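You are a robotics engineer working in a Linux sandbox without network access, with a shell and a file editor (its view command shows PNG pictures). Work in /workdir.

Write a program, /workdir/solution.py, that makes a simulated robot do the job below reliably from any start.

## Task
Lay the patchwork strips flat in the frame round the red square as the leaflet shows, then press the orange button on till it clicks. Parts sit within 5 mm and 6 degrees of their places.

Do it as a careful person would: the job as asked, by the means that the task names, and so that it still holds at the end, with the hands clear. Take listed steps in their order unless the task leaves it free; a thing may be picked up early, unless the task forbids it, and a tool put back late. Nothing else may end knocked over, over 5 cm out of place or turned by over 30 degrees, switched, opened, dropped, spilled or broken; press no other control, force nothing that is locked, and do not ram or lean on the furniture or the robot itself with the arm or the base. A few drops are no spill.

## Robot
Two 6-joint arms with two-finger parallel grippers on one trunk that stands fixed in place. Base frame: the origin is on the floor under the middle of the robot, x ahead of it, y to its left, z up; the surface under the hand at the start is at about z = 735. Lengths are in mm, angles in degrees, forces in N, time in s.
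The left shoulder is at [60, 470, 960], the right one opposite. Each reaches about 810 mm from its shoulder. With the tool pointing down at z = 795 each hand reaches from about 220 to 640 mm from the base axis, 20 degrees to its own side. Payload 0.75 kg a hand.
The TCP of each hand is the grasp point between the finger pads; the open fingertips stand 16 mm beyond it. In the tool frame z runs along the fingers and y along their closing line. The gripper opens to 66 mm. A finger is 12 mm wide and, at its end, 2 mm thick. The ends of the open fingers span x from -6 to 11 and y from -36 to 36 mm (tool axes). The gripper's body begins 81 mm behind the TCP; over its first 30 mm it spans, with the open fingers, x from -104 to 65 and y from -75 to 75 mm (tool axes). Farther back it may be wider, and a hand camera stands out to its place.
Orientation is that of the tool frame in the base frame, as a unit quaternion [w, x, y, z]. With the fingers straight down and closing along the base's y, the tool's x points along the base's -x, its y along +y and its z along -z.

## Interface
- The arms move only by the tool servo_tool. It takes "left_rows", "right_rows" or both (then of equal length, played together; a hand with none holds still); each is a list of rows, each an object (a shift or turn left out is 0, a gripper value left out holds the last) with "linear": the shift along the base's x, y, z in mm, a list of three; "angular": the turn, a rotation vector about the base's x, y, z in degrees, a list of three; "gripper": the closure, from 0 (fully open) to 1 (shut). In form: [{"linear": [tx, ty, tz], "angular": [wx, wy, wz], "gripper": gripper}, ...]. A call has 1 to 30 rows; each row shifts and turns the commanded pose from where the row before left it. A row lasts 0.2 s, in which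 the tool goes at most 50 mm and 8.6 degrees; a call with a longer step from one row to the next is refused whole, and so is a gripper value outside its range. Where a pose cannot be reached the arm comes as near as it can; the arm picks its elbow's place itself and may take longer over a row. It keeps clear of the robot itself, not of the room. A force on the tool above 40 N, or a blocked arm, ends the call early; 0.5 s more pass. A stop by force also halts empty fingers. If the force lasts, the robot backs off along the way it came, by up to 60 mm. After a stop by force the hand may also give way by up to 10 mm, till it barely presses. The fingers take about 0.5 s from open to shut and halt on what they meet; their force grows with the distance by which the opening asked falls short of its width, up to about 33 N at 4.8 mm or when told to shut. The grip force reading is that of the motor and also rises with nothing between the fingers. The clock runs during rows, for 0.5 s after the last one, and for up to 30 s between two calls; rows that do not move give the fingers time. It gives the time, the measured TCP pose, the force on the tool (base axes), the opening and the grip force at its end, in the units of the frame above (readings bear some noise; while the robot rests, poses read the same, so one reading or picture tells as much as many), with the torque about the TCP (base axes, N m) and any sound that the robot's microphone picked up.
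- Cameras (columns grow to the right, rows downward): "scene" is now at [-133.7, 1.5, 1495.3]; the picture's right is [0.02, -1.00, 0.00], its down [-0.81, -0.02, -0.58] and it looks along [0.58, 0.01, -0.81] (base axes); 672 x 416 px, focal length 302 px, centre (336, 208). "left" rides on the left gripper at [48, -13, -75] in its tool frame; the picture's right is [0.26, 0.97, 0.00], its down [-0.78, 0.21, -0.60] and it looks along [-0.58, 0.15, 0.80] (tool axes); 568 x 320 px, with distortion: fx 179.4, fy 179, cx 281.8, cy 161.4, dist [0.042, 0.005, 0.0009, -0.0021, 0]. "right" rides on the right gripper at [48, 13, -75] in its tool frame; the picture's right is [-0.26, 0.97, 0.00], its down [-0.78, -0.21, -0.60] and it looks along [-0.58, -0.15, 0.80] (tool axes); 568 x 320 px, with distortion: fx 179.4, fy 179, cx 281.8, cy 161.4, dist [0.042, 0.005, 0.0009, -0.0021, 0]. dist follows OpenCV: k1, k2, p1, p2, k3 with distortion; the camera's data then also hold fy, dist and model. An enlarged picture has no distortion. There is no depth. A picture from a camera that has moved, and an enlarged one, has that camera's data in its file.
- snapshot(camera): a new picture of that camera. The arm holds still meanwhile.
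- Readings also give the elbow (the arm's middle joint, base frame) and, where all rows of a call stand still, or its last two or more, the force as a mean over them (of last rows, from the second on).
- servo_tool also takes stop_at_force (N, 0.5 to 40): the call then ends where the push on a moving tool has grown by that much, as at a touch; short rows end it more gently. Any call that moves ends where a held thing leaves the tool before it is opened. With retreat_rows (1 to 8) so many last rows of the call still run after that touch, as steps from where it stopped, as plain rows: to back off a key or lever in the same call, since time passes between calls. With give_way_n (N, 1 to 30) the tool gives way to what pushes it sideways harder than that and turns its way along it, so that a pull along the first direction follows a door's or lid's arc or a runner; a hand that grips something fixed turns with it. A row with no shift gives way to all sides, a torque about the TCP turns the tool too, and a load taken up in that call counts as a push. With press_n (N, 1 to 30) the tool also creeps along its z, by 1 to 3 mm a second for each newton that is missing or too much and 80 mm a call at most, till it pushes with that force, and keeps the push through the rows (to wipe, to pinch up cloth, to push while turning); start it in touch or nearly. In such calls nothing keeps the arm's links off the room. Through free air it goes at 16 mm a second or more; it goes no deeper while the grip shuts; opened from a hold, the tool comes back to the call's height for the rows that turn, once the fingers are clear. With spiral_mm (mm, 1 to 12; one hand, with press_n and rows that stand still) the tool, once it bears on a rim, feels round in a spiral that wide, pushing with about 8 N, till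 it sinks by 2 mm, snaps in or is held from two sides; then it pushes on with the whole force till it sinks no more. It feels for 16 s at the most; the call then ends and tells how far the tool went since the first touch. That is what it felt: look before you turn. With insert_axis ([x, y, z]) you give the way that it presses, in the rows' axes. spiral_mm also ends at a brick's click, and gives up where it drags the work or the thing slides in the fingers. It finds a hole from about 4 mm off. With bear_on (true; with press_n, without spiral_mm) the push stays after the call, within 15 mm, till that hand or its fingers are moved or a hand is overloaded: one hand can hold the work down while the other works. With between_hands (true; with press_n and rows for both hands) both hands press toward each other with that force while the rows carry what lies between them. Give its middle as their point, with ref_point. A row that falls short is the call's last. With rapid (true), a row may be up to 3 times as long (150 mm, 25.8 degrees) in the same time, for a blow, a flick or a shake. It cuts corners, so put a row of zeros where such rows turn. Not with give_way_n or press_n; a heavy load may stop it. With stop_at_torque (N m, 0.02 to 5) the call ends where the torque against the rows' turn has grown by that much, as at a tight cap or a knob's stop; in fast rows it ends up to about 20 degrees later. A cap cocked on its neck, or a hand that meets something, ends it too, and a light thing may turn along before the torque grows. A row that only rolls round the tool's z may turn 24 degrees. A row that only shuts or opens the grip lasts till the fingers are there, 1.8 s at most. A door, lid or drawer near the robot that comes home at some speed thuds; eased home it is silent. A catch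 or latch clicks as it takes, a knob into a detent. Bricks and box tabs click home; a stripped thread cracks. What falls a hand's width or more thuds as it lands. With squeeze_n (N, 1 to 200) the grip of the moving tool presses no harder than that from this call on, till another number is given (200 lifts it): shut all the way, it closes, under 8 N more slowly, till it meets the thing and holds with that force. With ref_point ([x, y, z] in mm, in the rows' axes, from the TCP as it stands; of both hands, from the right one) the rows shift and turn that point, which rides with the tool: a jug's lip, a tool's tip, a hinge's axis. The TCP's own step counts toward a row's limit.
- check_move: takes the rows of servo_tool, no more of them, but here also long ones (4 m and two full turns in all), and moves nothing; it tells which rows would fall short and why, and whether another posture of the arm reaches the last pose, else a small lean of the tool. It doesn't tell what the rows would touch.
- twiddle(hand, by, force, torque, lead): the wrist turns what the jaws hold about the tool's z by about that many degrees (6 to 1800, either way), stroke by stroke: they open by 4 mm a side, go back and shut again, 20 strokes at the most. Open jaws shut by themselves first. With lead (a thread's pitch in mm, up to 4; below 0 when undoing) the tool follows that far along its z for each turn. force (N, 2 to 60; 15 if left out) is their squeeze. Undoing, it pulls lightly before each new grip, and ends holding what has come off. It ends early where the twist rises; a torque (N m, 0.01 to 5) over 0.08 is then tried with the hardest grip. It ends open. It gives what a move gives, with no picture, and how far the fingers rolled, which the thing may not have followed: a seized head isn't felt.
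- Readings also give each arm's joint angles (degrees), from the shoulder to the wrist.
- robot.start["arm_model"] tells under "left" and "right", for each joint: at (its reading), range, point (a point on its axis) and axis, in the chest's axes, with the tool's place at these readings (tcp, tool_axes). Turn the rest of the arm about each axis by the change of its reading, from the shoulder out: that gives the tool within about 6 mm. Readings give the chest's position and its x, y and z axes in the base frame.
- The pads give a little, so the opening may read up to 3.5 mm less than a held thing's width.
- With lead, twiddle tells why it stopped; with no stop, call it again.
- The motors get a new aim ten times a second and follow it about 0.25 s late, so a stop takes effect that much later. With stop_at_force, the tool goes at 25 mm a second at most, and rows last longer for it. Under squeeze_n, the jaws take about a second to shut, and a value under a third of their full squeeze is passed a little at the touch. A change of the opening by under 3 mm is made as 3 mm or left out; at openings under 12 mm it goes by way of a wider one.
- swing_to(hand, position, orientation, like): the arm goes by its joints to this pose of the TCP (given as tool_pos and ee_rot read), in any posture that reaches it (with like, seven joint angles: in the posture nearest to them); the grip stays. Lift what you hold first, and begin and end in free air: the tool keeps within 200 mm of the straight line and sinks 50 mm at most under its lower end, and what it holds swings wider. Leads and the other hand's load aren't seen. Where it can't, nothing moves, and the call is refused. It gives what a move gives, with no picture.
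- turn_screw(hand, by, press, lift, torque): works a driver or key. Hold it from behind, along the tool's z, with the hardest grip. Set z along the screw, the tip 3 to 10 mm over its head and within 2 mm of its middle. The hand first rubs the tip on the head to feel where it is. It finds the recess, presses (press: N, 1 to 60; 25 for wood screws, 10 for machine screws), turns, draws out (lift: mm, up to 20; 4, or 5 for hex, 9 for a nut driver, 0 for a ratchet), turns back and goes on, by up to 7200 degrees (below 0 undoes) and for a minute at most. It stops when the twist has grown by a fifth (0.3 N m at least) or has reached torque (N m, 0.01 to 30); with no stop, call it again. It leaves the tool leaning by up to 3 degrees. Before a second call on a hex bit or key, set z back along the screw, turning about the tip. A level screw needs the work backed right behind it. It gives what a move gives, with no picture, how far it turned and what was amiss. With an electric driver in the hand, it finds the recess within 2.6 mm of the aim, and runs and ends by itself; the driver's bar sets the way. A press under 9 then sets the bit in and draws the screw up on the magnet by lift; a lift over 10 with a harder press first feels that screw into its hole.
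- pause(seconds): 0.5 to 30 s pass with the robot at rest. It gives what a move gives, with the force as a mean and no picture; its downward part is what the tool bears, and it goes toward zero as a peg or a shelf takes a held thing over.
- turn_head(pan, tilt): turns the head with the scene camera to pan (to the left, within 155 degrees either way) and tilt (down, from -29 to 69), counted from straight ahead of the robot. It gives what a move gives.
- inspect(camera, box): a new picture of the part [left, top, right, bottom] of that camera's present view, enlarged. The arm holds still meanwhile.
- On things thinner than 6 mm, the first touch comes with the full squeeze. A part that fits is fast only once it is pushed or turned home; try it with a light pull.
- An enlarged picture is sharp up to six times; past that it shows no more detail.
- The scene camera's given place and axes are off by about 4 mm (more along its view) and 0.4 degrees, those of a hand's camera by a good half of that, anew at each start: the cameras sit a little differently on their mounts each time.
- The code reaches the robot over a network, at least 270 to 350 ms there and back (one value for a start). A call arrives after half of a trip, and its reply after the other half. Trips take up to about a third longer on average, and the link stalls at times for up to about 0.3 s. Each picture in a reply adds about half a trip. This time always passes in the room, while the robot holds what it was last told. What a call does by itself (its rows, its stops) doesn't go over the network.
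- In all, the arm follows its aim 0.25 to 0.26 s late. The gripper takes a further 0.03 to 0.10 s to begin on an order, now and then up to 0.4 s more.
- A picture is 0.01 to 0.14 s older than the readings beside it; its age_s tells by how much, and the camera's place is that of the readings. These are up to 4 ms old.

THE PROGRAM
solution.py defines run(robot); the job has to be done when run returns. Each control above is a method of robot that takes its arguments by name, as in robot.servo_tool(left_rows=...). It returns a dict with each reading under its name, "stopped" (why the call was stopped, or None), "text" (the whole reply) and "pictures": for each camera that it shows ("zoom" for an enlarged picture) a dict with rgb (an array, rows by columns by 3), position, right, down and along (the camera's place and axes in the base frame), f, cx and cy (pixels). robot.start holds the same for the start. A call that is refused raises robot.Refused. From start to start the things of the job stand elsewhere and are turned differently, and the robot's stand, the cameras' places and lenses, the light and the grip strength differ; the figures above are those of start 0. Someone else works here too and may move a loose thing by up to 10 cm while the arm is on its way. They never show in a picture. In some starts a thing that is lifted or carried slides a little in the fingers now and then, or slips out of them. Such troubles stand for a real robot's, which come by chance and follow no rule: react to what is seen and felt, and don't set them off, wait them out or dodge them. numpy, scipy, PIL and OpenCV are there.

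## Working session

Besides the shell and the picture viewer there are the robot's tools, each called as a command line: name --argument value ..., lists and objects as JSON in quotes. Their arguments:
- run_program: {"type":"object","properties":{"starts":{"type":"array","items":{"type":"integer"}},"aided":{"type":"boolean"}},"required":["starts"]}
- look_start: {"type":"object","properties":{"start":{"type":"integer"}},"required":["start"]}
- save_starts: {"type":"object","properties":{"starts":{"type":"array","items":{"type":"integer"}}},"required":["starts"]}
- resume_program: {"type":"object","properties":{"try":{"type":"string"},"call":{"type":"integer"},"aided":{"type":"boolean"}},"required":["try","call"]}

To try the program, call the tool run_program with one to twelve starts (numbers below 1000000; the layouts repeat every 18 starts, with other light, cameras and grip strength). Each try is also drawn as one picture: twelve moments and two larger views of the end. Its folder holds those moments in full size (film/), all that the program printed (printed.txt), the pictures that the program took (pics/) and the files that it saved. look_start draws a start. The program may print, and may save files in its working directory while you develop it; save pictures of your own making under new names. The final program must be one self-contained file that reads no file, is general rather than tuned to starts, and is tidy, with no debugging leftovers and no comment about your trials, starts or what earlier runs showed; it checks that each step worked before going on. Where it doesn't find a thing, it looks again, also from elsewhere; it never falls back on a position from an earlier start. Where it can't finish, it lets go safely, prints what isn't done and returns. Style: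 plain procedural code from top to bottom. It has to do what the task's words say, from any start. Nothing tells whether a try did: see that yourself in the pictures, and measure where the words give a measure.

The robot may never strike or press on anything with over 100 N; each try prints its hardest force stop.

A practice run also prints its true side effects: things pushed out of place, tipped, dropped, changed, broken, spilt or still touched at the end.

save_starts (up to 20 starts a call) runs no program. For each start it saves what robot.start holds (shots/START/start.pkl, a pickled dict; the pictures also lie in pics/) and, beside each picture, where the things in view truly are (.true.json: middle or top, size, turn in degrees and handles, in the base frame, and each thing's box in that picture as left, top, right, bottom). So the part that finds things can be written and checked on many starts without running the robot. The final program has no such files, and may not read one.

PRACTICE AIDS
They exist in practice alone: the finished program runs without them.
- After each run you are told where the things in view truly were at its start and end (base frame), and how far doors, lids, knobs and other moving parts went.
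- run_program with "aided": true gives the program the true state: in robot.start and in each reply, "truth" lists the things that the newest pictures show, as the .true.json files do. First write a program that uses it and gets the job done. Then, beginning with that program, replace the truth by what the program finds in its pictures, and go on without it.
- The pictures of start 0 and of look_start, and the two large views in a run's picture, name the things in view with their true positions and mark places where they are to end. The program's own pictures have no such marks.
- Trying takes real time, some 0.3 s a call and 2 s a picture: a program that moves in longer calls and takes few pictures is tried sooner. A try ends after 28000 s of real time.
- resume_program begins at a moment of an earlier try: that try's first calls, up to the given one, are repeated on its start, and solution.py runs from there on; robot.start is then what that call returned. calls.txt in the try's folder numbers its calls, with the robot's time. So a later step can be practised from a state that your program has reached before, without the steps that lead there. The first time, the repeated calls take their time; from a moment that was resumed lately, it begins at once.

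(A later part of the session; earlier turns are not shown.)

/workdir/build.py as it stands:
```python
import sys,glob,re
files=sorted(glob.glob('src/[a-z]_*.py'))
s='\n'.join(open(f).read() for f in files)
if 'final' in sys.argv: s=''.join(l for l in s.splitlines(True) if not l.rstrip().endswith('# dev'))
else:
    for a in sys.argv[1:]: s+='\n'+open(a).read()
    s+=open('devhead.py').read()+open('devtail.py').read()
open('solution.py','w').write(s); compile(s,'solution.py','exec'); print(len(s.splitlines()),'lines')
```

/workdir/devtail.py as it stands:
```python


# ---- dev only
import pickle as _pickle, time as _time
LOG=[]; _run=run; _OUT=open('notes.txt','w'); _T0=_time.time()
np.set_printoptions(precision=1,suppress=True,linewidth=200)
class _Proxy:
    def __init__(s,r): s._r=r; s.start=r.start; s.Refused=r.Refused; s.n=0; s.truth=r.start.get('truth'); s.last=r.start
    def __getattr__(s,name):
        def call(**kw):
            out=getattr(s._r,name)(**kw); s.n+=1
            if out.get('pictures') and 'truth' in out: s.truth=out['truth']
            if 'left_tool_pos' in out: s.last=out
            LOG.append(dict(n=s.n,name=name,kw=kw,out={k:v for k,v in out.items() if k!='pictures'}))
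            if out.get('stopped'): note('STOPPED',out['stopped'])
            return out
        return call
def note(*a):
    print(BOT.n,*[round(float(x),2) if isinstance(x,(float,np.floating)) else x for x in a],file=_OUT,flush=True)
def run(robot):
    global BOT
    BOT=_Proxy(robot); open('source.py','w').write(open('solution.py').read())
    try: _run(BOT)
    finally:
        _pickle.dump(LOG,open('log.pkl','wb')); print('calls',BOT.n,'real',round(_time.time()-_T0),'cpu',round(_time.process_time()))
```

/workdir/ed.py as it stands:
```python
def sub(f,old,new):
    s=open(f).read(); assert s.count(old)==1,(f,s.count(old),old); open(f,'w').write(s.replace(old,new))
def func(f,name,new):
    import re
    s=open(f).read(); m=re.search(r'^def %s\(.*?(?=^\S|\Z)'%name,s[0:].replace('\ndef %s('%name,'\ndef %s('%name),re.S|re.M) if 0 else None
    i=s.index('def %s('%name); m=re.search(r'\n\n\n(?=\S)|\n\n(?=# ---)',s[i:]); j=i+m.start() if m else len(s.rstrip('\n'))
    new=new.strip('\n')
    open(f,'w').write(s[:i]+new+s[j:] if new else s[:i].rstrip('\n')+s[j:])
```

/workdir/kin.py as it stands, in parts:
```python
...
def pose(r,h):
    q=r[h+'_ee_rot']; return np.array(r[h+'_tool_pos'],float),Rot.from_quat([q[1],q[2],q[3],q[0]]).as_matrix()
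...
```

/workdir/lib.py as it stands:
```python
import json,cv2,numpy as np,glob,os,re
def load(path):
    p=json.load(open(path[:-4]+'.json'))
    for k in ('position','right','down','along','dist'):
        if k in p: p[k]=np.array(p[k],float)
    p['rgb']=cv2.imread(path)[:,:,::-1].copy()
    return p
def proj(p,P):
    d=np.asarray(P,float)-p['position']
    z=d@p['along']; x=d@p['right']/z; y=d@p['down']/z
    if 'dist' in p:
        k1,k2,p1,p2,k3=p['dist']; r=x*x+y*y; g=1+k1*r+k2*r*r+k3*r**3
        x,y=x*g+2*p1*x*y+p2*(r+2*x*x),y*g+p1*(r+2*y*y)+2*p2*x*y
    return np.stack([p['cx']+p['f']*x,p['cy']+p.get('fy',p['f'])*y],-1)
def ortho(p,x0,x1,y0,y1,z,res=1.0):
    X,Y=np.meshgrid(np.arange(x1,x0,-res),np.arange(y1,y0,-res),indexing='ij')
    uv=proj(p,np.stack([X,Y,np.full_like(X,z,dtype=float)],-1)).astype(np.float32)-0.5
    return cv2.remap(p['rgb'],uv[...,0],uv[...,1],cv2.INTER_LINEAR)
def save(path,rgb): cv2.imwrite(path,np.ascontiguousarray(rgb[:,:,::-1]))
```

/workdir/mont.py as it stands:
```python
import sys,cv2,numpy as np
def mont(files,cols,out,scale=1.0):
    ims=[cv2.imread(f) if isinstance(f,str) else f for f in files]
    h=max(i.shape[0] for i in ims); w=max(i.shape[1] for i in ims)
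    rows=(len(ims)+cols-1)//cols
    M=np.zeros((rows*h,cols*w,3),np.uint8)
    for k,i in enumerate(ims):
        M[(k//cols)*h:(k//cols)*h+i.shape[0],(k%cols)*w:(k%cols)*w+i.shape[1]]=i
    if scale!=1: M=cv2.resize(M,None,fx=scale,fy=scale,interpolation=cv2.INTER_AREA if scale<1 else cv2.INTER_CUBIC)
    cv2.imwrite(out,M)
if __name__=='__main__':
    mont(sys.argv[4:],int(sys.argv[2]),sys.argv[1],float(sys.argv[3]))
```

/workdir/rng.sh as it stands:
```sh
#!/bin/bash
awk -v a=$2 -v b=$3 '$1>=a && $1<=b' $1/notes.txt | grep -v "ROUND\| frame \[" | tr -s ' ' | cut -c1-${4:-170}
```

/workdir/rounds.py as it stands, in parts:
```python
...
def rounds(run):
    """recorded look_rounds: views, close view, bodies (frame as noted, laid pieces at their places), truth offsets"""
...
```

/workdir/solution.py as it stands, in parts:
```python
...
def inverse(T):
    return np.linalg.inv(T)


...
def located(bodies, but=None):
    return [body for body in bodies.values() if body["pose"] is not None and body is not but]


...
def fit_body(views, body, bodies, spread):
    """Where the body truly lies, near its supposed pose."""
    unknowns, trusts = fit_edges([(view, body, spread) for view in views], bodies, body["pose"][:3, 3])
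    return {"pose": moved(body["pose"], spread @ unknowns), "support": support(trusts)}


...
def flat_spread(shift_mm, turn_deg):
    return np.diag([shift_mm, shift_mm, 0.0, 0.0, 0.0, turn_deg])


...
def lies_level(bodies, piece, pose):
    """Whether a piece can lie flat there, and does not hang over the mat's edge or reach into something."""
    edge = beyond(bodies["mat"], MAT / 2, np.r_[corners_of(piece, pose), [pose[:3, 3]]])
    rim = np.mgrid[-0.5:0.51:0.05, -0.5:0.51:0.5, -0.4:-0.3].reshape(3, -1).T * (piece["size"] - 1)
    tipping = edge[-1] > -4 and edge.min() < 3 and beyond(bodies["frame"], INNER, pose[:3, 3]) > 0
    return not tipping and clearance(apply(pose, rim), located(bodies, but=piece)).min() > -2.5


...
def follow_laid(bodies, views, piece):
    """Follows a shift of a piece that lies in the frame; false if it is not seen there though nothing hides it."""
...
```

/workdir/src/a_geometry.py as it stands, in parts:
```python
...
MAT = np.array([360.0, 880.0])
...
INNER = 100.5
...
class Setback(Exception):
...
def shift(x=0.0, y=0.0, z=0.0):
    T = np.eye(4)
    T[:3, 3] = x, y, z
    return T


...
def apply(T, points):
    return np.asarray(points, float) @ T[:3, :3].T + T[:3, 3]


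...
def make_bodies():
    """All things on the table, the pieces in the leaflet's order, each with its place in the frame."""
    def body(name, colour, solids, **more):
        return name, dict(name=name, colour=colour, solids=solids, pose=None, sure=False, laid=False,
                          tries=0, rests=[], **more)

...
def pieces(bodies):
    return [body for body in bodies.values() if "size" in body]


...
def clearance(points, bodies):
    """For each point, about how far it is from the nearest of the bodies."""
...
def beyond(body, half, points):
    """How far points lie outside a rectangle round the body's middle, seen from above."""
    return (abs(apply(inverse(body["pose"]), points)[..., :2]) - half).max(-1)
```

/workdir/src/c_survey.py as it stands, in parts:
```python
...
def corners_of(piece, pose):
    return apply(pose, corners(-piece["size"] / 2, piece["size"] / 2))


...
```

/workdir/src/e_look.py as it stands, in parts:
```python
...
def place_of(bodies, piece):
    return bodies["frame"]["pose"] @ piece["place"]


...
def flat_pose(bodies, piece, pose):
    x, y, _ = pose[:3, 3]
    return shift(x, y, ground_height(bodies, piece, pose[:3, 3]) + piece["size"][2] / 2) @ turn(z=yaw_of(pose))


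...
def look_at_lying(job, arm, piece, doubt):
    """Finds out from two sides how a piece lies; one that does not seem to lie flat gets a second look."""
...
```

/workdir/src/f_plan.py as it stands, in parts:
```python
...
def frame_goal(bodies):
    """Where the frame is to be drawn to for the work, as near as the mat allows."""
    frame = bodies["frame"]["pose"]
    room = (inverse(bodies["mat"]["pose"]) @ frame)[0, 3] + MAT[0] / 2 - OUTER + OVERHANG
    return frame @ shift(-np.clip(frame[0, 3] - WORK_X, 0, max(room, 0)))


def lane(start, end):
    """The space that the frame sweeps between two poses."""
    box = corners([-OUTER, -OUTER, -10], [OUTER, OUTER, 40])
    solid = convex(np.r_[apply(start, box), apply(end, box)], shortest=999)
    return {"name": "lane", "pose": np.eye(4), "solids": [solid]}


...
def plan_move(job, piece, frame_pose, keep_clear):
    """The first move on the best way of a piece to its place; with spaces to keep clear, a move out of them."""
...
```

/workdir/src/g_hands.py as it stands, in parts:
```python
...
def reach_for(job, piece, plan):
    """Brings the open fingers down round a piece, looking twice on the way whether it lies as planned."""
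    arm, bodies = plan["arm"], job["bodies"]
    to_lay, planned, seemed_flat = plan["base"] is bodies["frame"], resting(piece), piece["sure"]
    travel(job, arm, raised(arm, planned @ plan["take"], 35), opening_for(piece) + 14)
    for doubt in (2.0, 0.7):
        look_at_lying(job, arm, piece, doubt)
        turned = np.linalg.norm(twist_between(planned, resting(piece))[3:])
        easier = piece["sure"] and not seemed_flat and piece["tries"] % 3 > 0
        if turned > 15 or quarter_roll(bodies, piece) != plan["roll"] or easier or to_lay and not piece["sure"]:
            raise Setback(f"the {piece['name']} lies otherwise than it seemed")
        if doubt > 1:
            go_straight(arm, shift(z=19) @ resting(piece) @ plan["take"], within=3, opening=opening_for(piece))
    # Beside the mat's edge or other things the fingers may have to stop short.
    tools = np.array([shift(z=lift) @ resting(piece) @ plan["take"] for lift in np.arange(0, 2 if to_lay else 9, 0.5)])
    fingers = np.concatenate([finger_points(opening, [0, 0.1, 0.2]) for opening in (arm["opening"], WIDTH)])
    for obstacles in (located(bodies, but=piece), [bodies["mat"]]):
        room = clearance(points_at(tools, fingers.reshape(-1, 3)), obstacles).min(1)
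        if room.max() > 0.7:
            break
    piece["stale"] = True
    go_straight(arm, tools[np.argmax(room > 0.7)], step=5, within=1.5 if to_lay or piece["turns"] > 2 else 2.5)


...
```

```bash
cd /workdir && ./rng.sh runs/024_start5 331 362 200 | grep -v miss; grep "found green 100" runs/024_start5/notes.txt; cp runs/024_start5/look0334.jpg m.jpg
```

```text
331 PLAN green 100 mm strip right mat cost 3.56 direct inf grip [ -4.6 180. 7. ] slant 0 roll 0 [ 357.9 -382.6]
331 travel 10 0.0
334 look [-4.2 5.5 0.9 3.2 -0.5 -0.5] marks 0.66/13 fing 0.81/28 piece 0.46/26 0.56/32 g 0 [0.52, 0.57, 0.62] [ 1.3 -2. -3.2 -0.7 -0.5 -0. ] ERR [-5.4 0.2 -2.5] yaw -0.9 tilt 1/22
337 look [-1.2 -1.2 -0.1 0.2 -0. -0.2] marks 0.21/2 fing 0.78/26 piece 0.44/26 0.58/26 g 0 [0.51, 0.51] [ 0.4 -0.4 0. 1.3 -0.5 0.1] ERR [-5. -0.2 -3. ] yaw -0.8 tilt 1/22
339 shut 20.4 depth 13.08
340 travel 12 0.0
343 look [-2.8 0.5 -0.4 0. -0.1 -0.4] marks 0.72/120 fing 0.79/17 piece 0.54/25 0.66/19 g 1 [0.32, 0.59] [ 1. -0.3 4.4 -1. 0.5 0.2] ERR [-2.5 -0.2 -1.7] yaw -0.8 tilt 2/18
347 travel 11 0.0
351 found green 100 mm strip [ 354.1 -382.1 749. ] True 0.92 [1.3] ERR [-4.7 0.3 0. ] yaw -0.4 tilt 0/0
351 PLAN green 100 mm strip right frame cost -0.03 direct -0.03 grip [4.6 0. 7. ] slant 0 roll 0 [374.6 -65.6]
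351 travel 11 0.0
354 look [-0.3 -0.1 0.7 -0.3 0.1 -0.2] marks 0.68/162 fing 0.87/21 piece 0.92/26 0.86/30 g 0 [0.89, 0.91] [ 0.5 -0.2 0. 0. 0. 0.1] ERR [-4.1 0. 0. ] yaw -0.3 tilt 0/0
357 look [ 0.1 -0.1 0.1 -0.2 0. -0.1] marks 0.70/102 fing 0.64/21 piece 0.94/26 0.89/30 g 0 [0.91, 0.94] [0.1 0.1 0. 0. 0. 0. ] ERR [-4.1 0.1 0. ] yaw -0.3 tilt 0/0
360 shut 18.4 depth 7.43
361 travel 10 0.0
9   found green 100 mm strip [ 345.  -509.1  746.8] False 0.61 [1.] ERR [-6.   2.9  0.8] yaw -0.9 tilt 2/22
351   found green 100 mm strip [ 354.1 -382.1  749. ] True 0.92 [1.3] ERR [-4.7  0.3  0. ] yaw -0.4 tilt 0/0
747   found green 100 mm strip [400.6 -62.6 756. ] True 0.86 [1.2] ERR [-0.1  0.1  0. ] yaw -0.1 tilt 0/0
```

View /workdir/m.jpg

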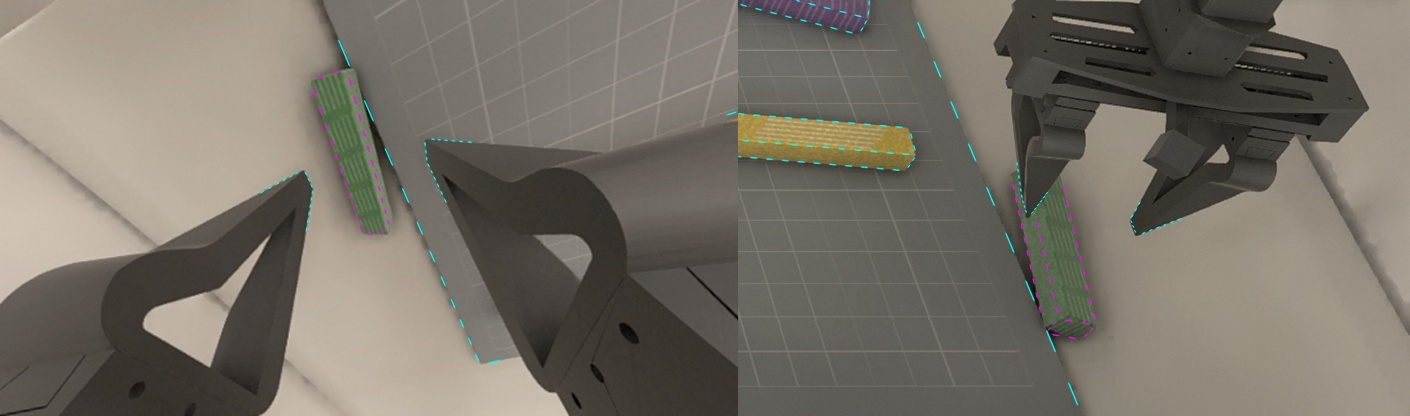

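```bash
cd /workdir && python3 - <<'E'
from ed import *
G='src/g_hands.py'
sub(G,'''        look_at_lying(job, arm, piece, doubt)
        turned''','''        fit = look_at_lying(job, arm, piece, doubt)
        turned''')
sub(G,'''easier = piece["sure"] and not seemed_flat and piece["tries"] % 3 > 0''','''easier = piece["sure"] and fit["support"] > 0.7 and not seemed_flat and piece["tries"] % 3 > 0''')
E
ls -d runs/*/cases.pkl | tr '\n' ' '; head -30 t5.py
```

```text
runs/015_start5/cases.pkl runs/016_start5/cases.pkl runs/018_start5/cases.pkl runs/020_start23/cases.pkl runs/020_start5/cases.pkl runs/021_start0/cases.pkl runs/021_start7/cases.pkl runs/022_start15/cases.pkl runs/022_start7/cases.pkl runs/023_start15/cases.pkl runs/023_start25/cases.pkl runs/023_start33/cases.pkl runs/023_start7/cases.pkl runs/024_start1/cases.pkl runs/024_start10/cases.pkl runs/024_start11/cases.pkl runs/024_start2/cases.pkl runs/024_start3/cases.pkl runs/024_start4/cases.pkl runs/024_start5/cases.pkl runs/024_start6/cases.pkl runs/024_start8/cases.pkl runs/024_start9/cases.pkl from dev import *
ims=[]; WW={}
for s in map(int,sys.argv[1:]) if sys.argv[1:] else range(18):
    fs=sorted(glob.glob(f'runs/00{4 if s<9 else 7}_start{s}/pics/*zoom.png')); fs=fs[1:] if s<9 else fs[:3]
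    V=[as_view(load(fs[k])) for k in (0,2,1)]; TB={b['name']:b for b in truth_bodies(shot_truth(s))}
    t0=time.time(); B=make_bodies()
    plan=plan_view(V); g=np.median(plan['tints'][plan['seen']],0)[:2]
    for v in V: v['grey']=g
    C,sup=find_mat(V,plan,B); e0=V[0]['pose']
    for v in V: v['pose']=C@v['pose']
    g=mat_grey(V[0],B)
    for v in V: v['grey']=g
    plan=plan_view(V)
    B['frame']['pose']=find_frame(V,plan,B); B['frame']['sure']=True; B['leaflet']['pose']=find_leaflet(plan,B)
    A=TB['frame']['pose']@inverse(B['frame']['pose']); A=shift(*(TB['frame']['pose']-B['frame']['pose'])[:3,3])
    msg=[]
    for p in sorted(pieces(B),key=lambda p:(p['colour'] in('white','cream'),-p['size'][0])):
        f=find_piece(V,plan,B,p,located(B)); n=f"{p['colour']} {int(p['size'][0])}"
        if not f: msg.append(n+' MISSING'); continue
        p.update(pose=f['pose'],sure=f['sure']); tilt=np.degrees(np.arccos(min(1,f['pose'][2,2])))
        d=(A@f['pose']-TB[n]['pose'])[:3,3] if n in TB else np.zeros(3); tt=TB[n]['tilt'] if n in TB else 0
        if np.linalg.norm(d)>7 or abs(tilt-tt)>12 or (f['sure'] and tt>2) or f['merit']<.8 or (len(f['all'])>1 and f['all'][-1]-f['all'][-2]<.2): msg.append(f"{n} d{d.round()} tilt {tilt:.0f}/{tt} {f['sure']} sup {f['support']:.2f} sc {f['score']:.2f} {np.array(f['all'])}")
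    print(s,'%.2f'%sup,twist_between(e0,V[0]['pose']).round(1),(inverse(B['frame']['pose'])@B['mat']['pose'])[:2,3],'%.0fs'%(time.time()-t0)); [print('     ',m) for m in msg]
    ims.append(draw(V[2],located(B),1)[:340]); WW[s]=(B,V[0]['pose'],g)
mont(ims[-9:],3,'pics/m.png')
for s in WW: pickle.dump(WW[s],open(f'shots/{s}/W.pkl','wb'))
```

```bash
cd /workdir && cat > t31.py <<'E'
from dev import *
OUT=[]
def note(*a): OUT.append(a)
import dev; dev.note=note
dx,dy=map(float,sys.argv[1].split(','))
for s in map(int,sys.argv[2:]):
    W=pickle.load(open(f'shots/{s}/W.pkl','rb'))[0]; B=make_bodies()
    for b,w in zip(B.values(),W.values()): assert b['colour']==w['colour']; b.update(pose=w['pose'],sure=w['sure'])
    arms=[dict(name=n,side=k,shoulder=np.array([60.,470*k,960]),sightings=[(None,np.zeros(6))]) for n,k in(('left',1),('right',-1))]
    job=dict(bodies=B,arms=arms); x0=B['frame']['pose'][0,3]; goal=frame_goal(B)@shift(dx,dy); space=lane(B['frame']['pose'],goal); msg=[]; t0=time.time()
    def move(p,keep):
        p['tries']+=1; plan=plan_move(job,p,goal,keep); c=OUT[-1][5]
        p['pose']=(goal if plan['base'] is B['frame'] else B['mat']['pose'])@plan['end']; p['sure']=True; p['rests'].append(p['pose'][:3,3]); p['laid']=plan['base'] is B['frame']
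        if plan['roll']: p['pose']=flat_pose(B,p,p['pose'])
        return '%s%s%.1f'%(plan['arm']['name'][0],'' if p['laid'] else '^' if p['pose'][2,3]>765 else '_',c)
    for p in pieces(B):
        if p['pose'] is not None and clearance(corners_of(p,p['pose']),[space]).min()<6:
            try: msg.append('clr '+p['name'][:3]+move(p,[space]))
            except Setback as e: msg.append('clr FAIL')
    B['frame']['pose']=goal
    for p in pieces(B):
        m=[]
        while not p['laid'] and p['tries']<6 and p['pose'] is not None:
            try: m.append(move(p,[]))
            except Setback as e: m.append('FAIL'); break
        if not p['laid']: m.append('!!'); p.update(pose=place_of(B,p),laid=True,sure=True)
        if len(m)>1 or OUT[-1][5]>2: msg.append('%s%d:'%(p['colour'][:2],p['size'][0])+','.join(m))
    print(s,'x %.0f->%.0f y %.0f'%(x0,*goal[:2,3]),'%.0fs'%(time.time()-t0),*msg,flush=True)
E
(python3 t31.py 0,0 0 1 2 3 4 5 6 7 8 > o1.txt & python3 t31.py 0,0 9 10 11 12 13 14 15 16 17 > o2.txt; wait); cat o1.txt o2.txt
```

```text
0 x 507->410 y -10 31s clr redr_3.5 clr yelr_3.8 clr oral_3.7 bl80:l_4.6,l-0.0 gr100:r_3.3,r-0.0 pi120:l_3.8,l0.4 cr180:l^5.1,r-0.0 pu180:r_3.6,r-0.0
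1 x 511->410 y -10 31s clr redr_3.7 clr whir_3.8 clr oral_3.8 ye100:l_5.5,l1.3 te160:l_4.1,l-0.0 ye160:r_3.8,r0.4 cr180:l^5.1,r-0.0
2 x 509->410 y -20 26s clr redr_3.6 clr yell_4.0 clr pinr_3.9 clr pinl_3.9 bl80:l_9.2,l-0.0 ye100:l2.2 cr180:l^5.1,r-0.0
3 x 515->410 y -18 35s clr redr_3.6 clr pinl_4.4 clr oral_3.9 bl80:l_8.8,l-0.0 cr80:r_3.7,r0.0 ye100:l_6.3,l2.0 cr180:l^5.1,r-0.0
4 x 502->410 y -5 25s clr redr_3.7 clr yell_3.7 clr whir_3.6 te60:l_3.8,l-0.0 cr180:l_8.8,r-0.0
5 x 462->410 y -52 25s clr redr_4.0 clr yelr_3.9 ye100:l^5.4,r-0.0 gr100:r_3.6,r-0.0 cr180:l^5.3,r-0.0
6 x 525->410 y -44 24s clr redr_3.8 ye100:l_5.7,r1.7 cr180:l^5.6,r-0.0 pu180:r_4.8,r-0.0
7 x 510->410 y -6 32s clr redr_3.6 clr yelr_3.8 clr pinl_3.7 clr orar_3.9 cr80:r_3.5,r0.1 bl140:l_5.9,l0.0 cr180:l^5.0,r-0.0
8 x 520->410 y -19 34s clr redr_4.0 clr pinl_3.9 clr orar_3.8 pi60:r_3.6,r-0.0 te60:l_3.8,l0.0 ye100:l_6.2,l2.3 cr180:l^5.1,r-0.0 pu180:r3.8
9 x 562->435 y -13 24s clr redr_3.8 clr yell_3.8 clr pinl_5.0 bl80:l_8.2,l0.0 ye100:l3.2 gr100:r_3.8,r-0.0 bl140:l_4.9,l0.0 cr180:l^5.2,r-0.0
10 x 510->410 y -47 34s clr redr_3.9 clr orar_6.1 bl80:l_4.4,l0.1 ye100:l^5.3,r-0.0 gr100:r_3.7,r-0.0 bl140:l_4.0,l0.1 cr180:l^5.1,r-0.0 gr200:l_3.4,l-0.0
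11 x 566->439 y -112 25s clr redr_4.1 clr orar_4.2 ye40:l_5.6,r0.8 bl80:l^9.3,r-0.0 ye100:r4.5 bl140:l4.6 cr180:l_5.4,r0.8 pu180:r_4.6,r-0.0
12 x 517->410 y -5 32s clr redr_3.9 clr yell_3.6 clr oral_4.2 te60:l_3.5,l-0.0 cr180:l^5.2,r-0.0 pu180:r_3.5,r-0.0 gr200:l_3.3,l-0.0
13 x 521->410 y -20 27s clr redr_3.9 clr pinl_3.9 clr whir_3.8 te60:l_4.4,l0.0 ye100:l2.3 bl140:l_3.8,l0.0 cr180:l^5.1,r-0.0
14 x 506->410 y -17 28s clr redr_3.7 clr oral_4.2 ye100:l_6.3,l1.9 gr100:r_3.7,r-0.0 cr180:l^5.1,r-0.0
15 x 513->410 y -13 30s clr redr_3.8 clr yell_3.7 clr pinl_4.0 clr orar_3.8 ye100:l_5.1,l1.5 cr180:l^5.1,r-0.0 pu180:r_3.6,r-0.0
16 x 514->410 y -4 26s clr redr_3.8 clr whir_3.4 gr100:r_3.8,r-0.0 cr180:l^5.2,r-0.0
17 x 514->410 y -11 24s clr pinr_4.1 clr oral_3.9 bl80:l_12.4,l-0.0 cr180:l^5.1,r-0.0
```

```bash
cd /workdir && python3 build.py && python3 -m pyflakes solution.py 2>/dev/null | head; cat > t32.py <<'E'
from rounds import *
import dev
dev.note=lambda *a:None
rng=np.random.default_rng(1); n=bad=m=miss=0
for run in sys.argv[1:]:
    R=list(rounds(run))
    for r in R[6::4]:
        B=r['B']; close=r['close']()
        if fit_body([close],B['frame'],located(B),flat_spread(1,.3))['support']<.6: continue
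        for p in pieces(B):
            if p['name'] in r['true']: p['pose']=p['pose']@shift(*r['true'][p['name']][0][:2])
        for p in pieces(B):
            if p['name'] not in r['true'] or r['true'][p['name']][1]>3 or p['turns']!=2: continue
            t=p['pose']; ok=follow_laid(B,[close],p); e=(inverse(t)@p['pose'])[:2,3]; n+=1
            if not ok or abs(e).max()>2.5: bad+=1; print('false',run,r['n'],p['name'],ok,e)
            d=rng.choice([-1,1])*rng.uniform(4,14)
            if lies_level(B,p,t@shift(d)):
                p['pose']=t@shift(d); ok=follow_laid(B,[close],p); e=(inverse(t)@p['pose'])[:2,3]; m+=1
                if abs(e).max()>2.5: miss+=1; print('miss',run,r['n'],p['name'],round(d),ok,e)
            p['pose']=t
print(bad,n,miss,m)
E
(python3 t32.py runs/024_start{1,3,9} > o1.txt & python3 t32.py runs/024_start{6,11,8} > o2.txt; wait); cat o1.txt o2.txt
```

```text
1910 lines
miss runs/024_start1 519 pink 60 mm strip -14 True [-8.91 -0.45]
miss runs/024_start1 519 blue 80 mm strip 9 True [9.33 0.3 ]
miss runs/024_start1 519 yellow 100 mm strip -14 True [-9.05 -0.56]
miss runs/024_start1 519 purple 120 mm strip 10 True [9.5  0.31]
miss runs/024_start1 726 teal 160 mm strip 10 True [7.86 0.4 ]
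miss runs/024_start3 696 pink 60 mm strip -12 True [-10.65  -0.33]
miss runs/024_start3 696 white 140 mm strip -12 True [-9.98  0.12]
miss runs/024_start9 475 yellow 100 mm strip -14 True [-9.87 -0.09]
miss runs/024_start9 918 blue 80 mm strip 14 True [9.09 0.25]
miss runs/024_start9 918 teal 160 mm strip 14 True [10.22  0.06]
miss runs/024_start9 1173 white 140 mm strip 13 True [13.26 -0.6 ]
0 195 11 193
miss runs/024_start6 377 yellow 100 mm strip -12 True [-9.91  0.65]
miss runs/024_start6 608 purple 120 mm strip -12 True [-12.16  -0.14]
miss runs/024_start6 721 teal 160 mm strip 10 True [9.43 0.52]
miss runs/024_start11 287 pink 60 mm strip -12 True [-11.04   0.32]
miss runs/024_start11 610 yellow 100 mm strip -12 True [-10.67  -0.41]
miss runs/024_start11 720 blue 80 mm strip 13 True [10.05 -0.47]
miss runs/024_start11 720 yellow 100 mm strip 5 True [ 5.16 -0.16]
miss runs/024_start11 720 teal 160 mm strip 5 True [4.76 0.34]
0 119 8 118
```

```bash
cd /workdir && python3 - <<'E'
from ed import *
func('src/c_survey.py','lies_level','''
def lies_level(bodies, piece, pose):
    """Whether a piece can lie flat there, and does not hang over the mat's edge or reach into something."""
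    edge = beyond(bodies["mat"], MAT / 2, np.r_[corners_of(piece, pose), [pose[:3, 3]]])
    tipping = edge[-1] > -4 and edge.min() < 3 and beyond(bodies["frame"], INNER, pose[:3, 3]) > 0
    section = np.mgrid[-0.5:0.5:21j, -0.5:0.5:5j, -0.5:0].reshape(3, -1).T * (piece["size"] - [1, 1, 6])
    section = section[clearance(section, [dict(piece, pose=np.eye(4))]) < 0]
    certain = [body for body in located(bodies, but=piece) if body["sure"]]
    return not tipping and clearance(apply(pose, section), certain).min() > -2.9
''')
E
(python3 t32.py runs/024_start{1,3,9} > o1.txt & python3 t32.py runs/024_start{6,11,8} > o2.txt; wait); cat o1.txt o2.txt; python3 build.py
```

```text
miss runs/024_start9 475 yellow 100 mm strip -14 True [-9.87 -0.09]
miss runs/024_start9 918 teal 160 mm strip 14 True [10.22  0.06]
0 195 2 37
miss runs/024_start6 377 yellow 100 mm strip -12 True [-9.91  0.65]
miss runs/024_start11 287 pink 60 mm strip -12 True [-11.04   0.32]
0 119 2 28
1912 lines
```

```bash
cd /workdir && python3 - <<'E'
from ed import *
G='src/g_hands.py'
sub(G,'''easier = piece["sure"] and fit["support"] > 0.7 and not seemed_flat and piece["tries"] % 3 > 0''','''easier = piece["laid"] or piece["sure"] and fit["support"] > 0.7 and not seemed_flat and piece["tries"] % 3''')
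E
python3 build.py
```

```text
1912 lines
```

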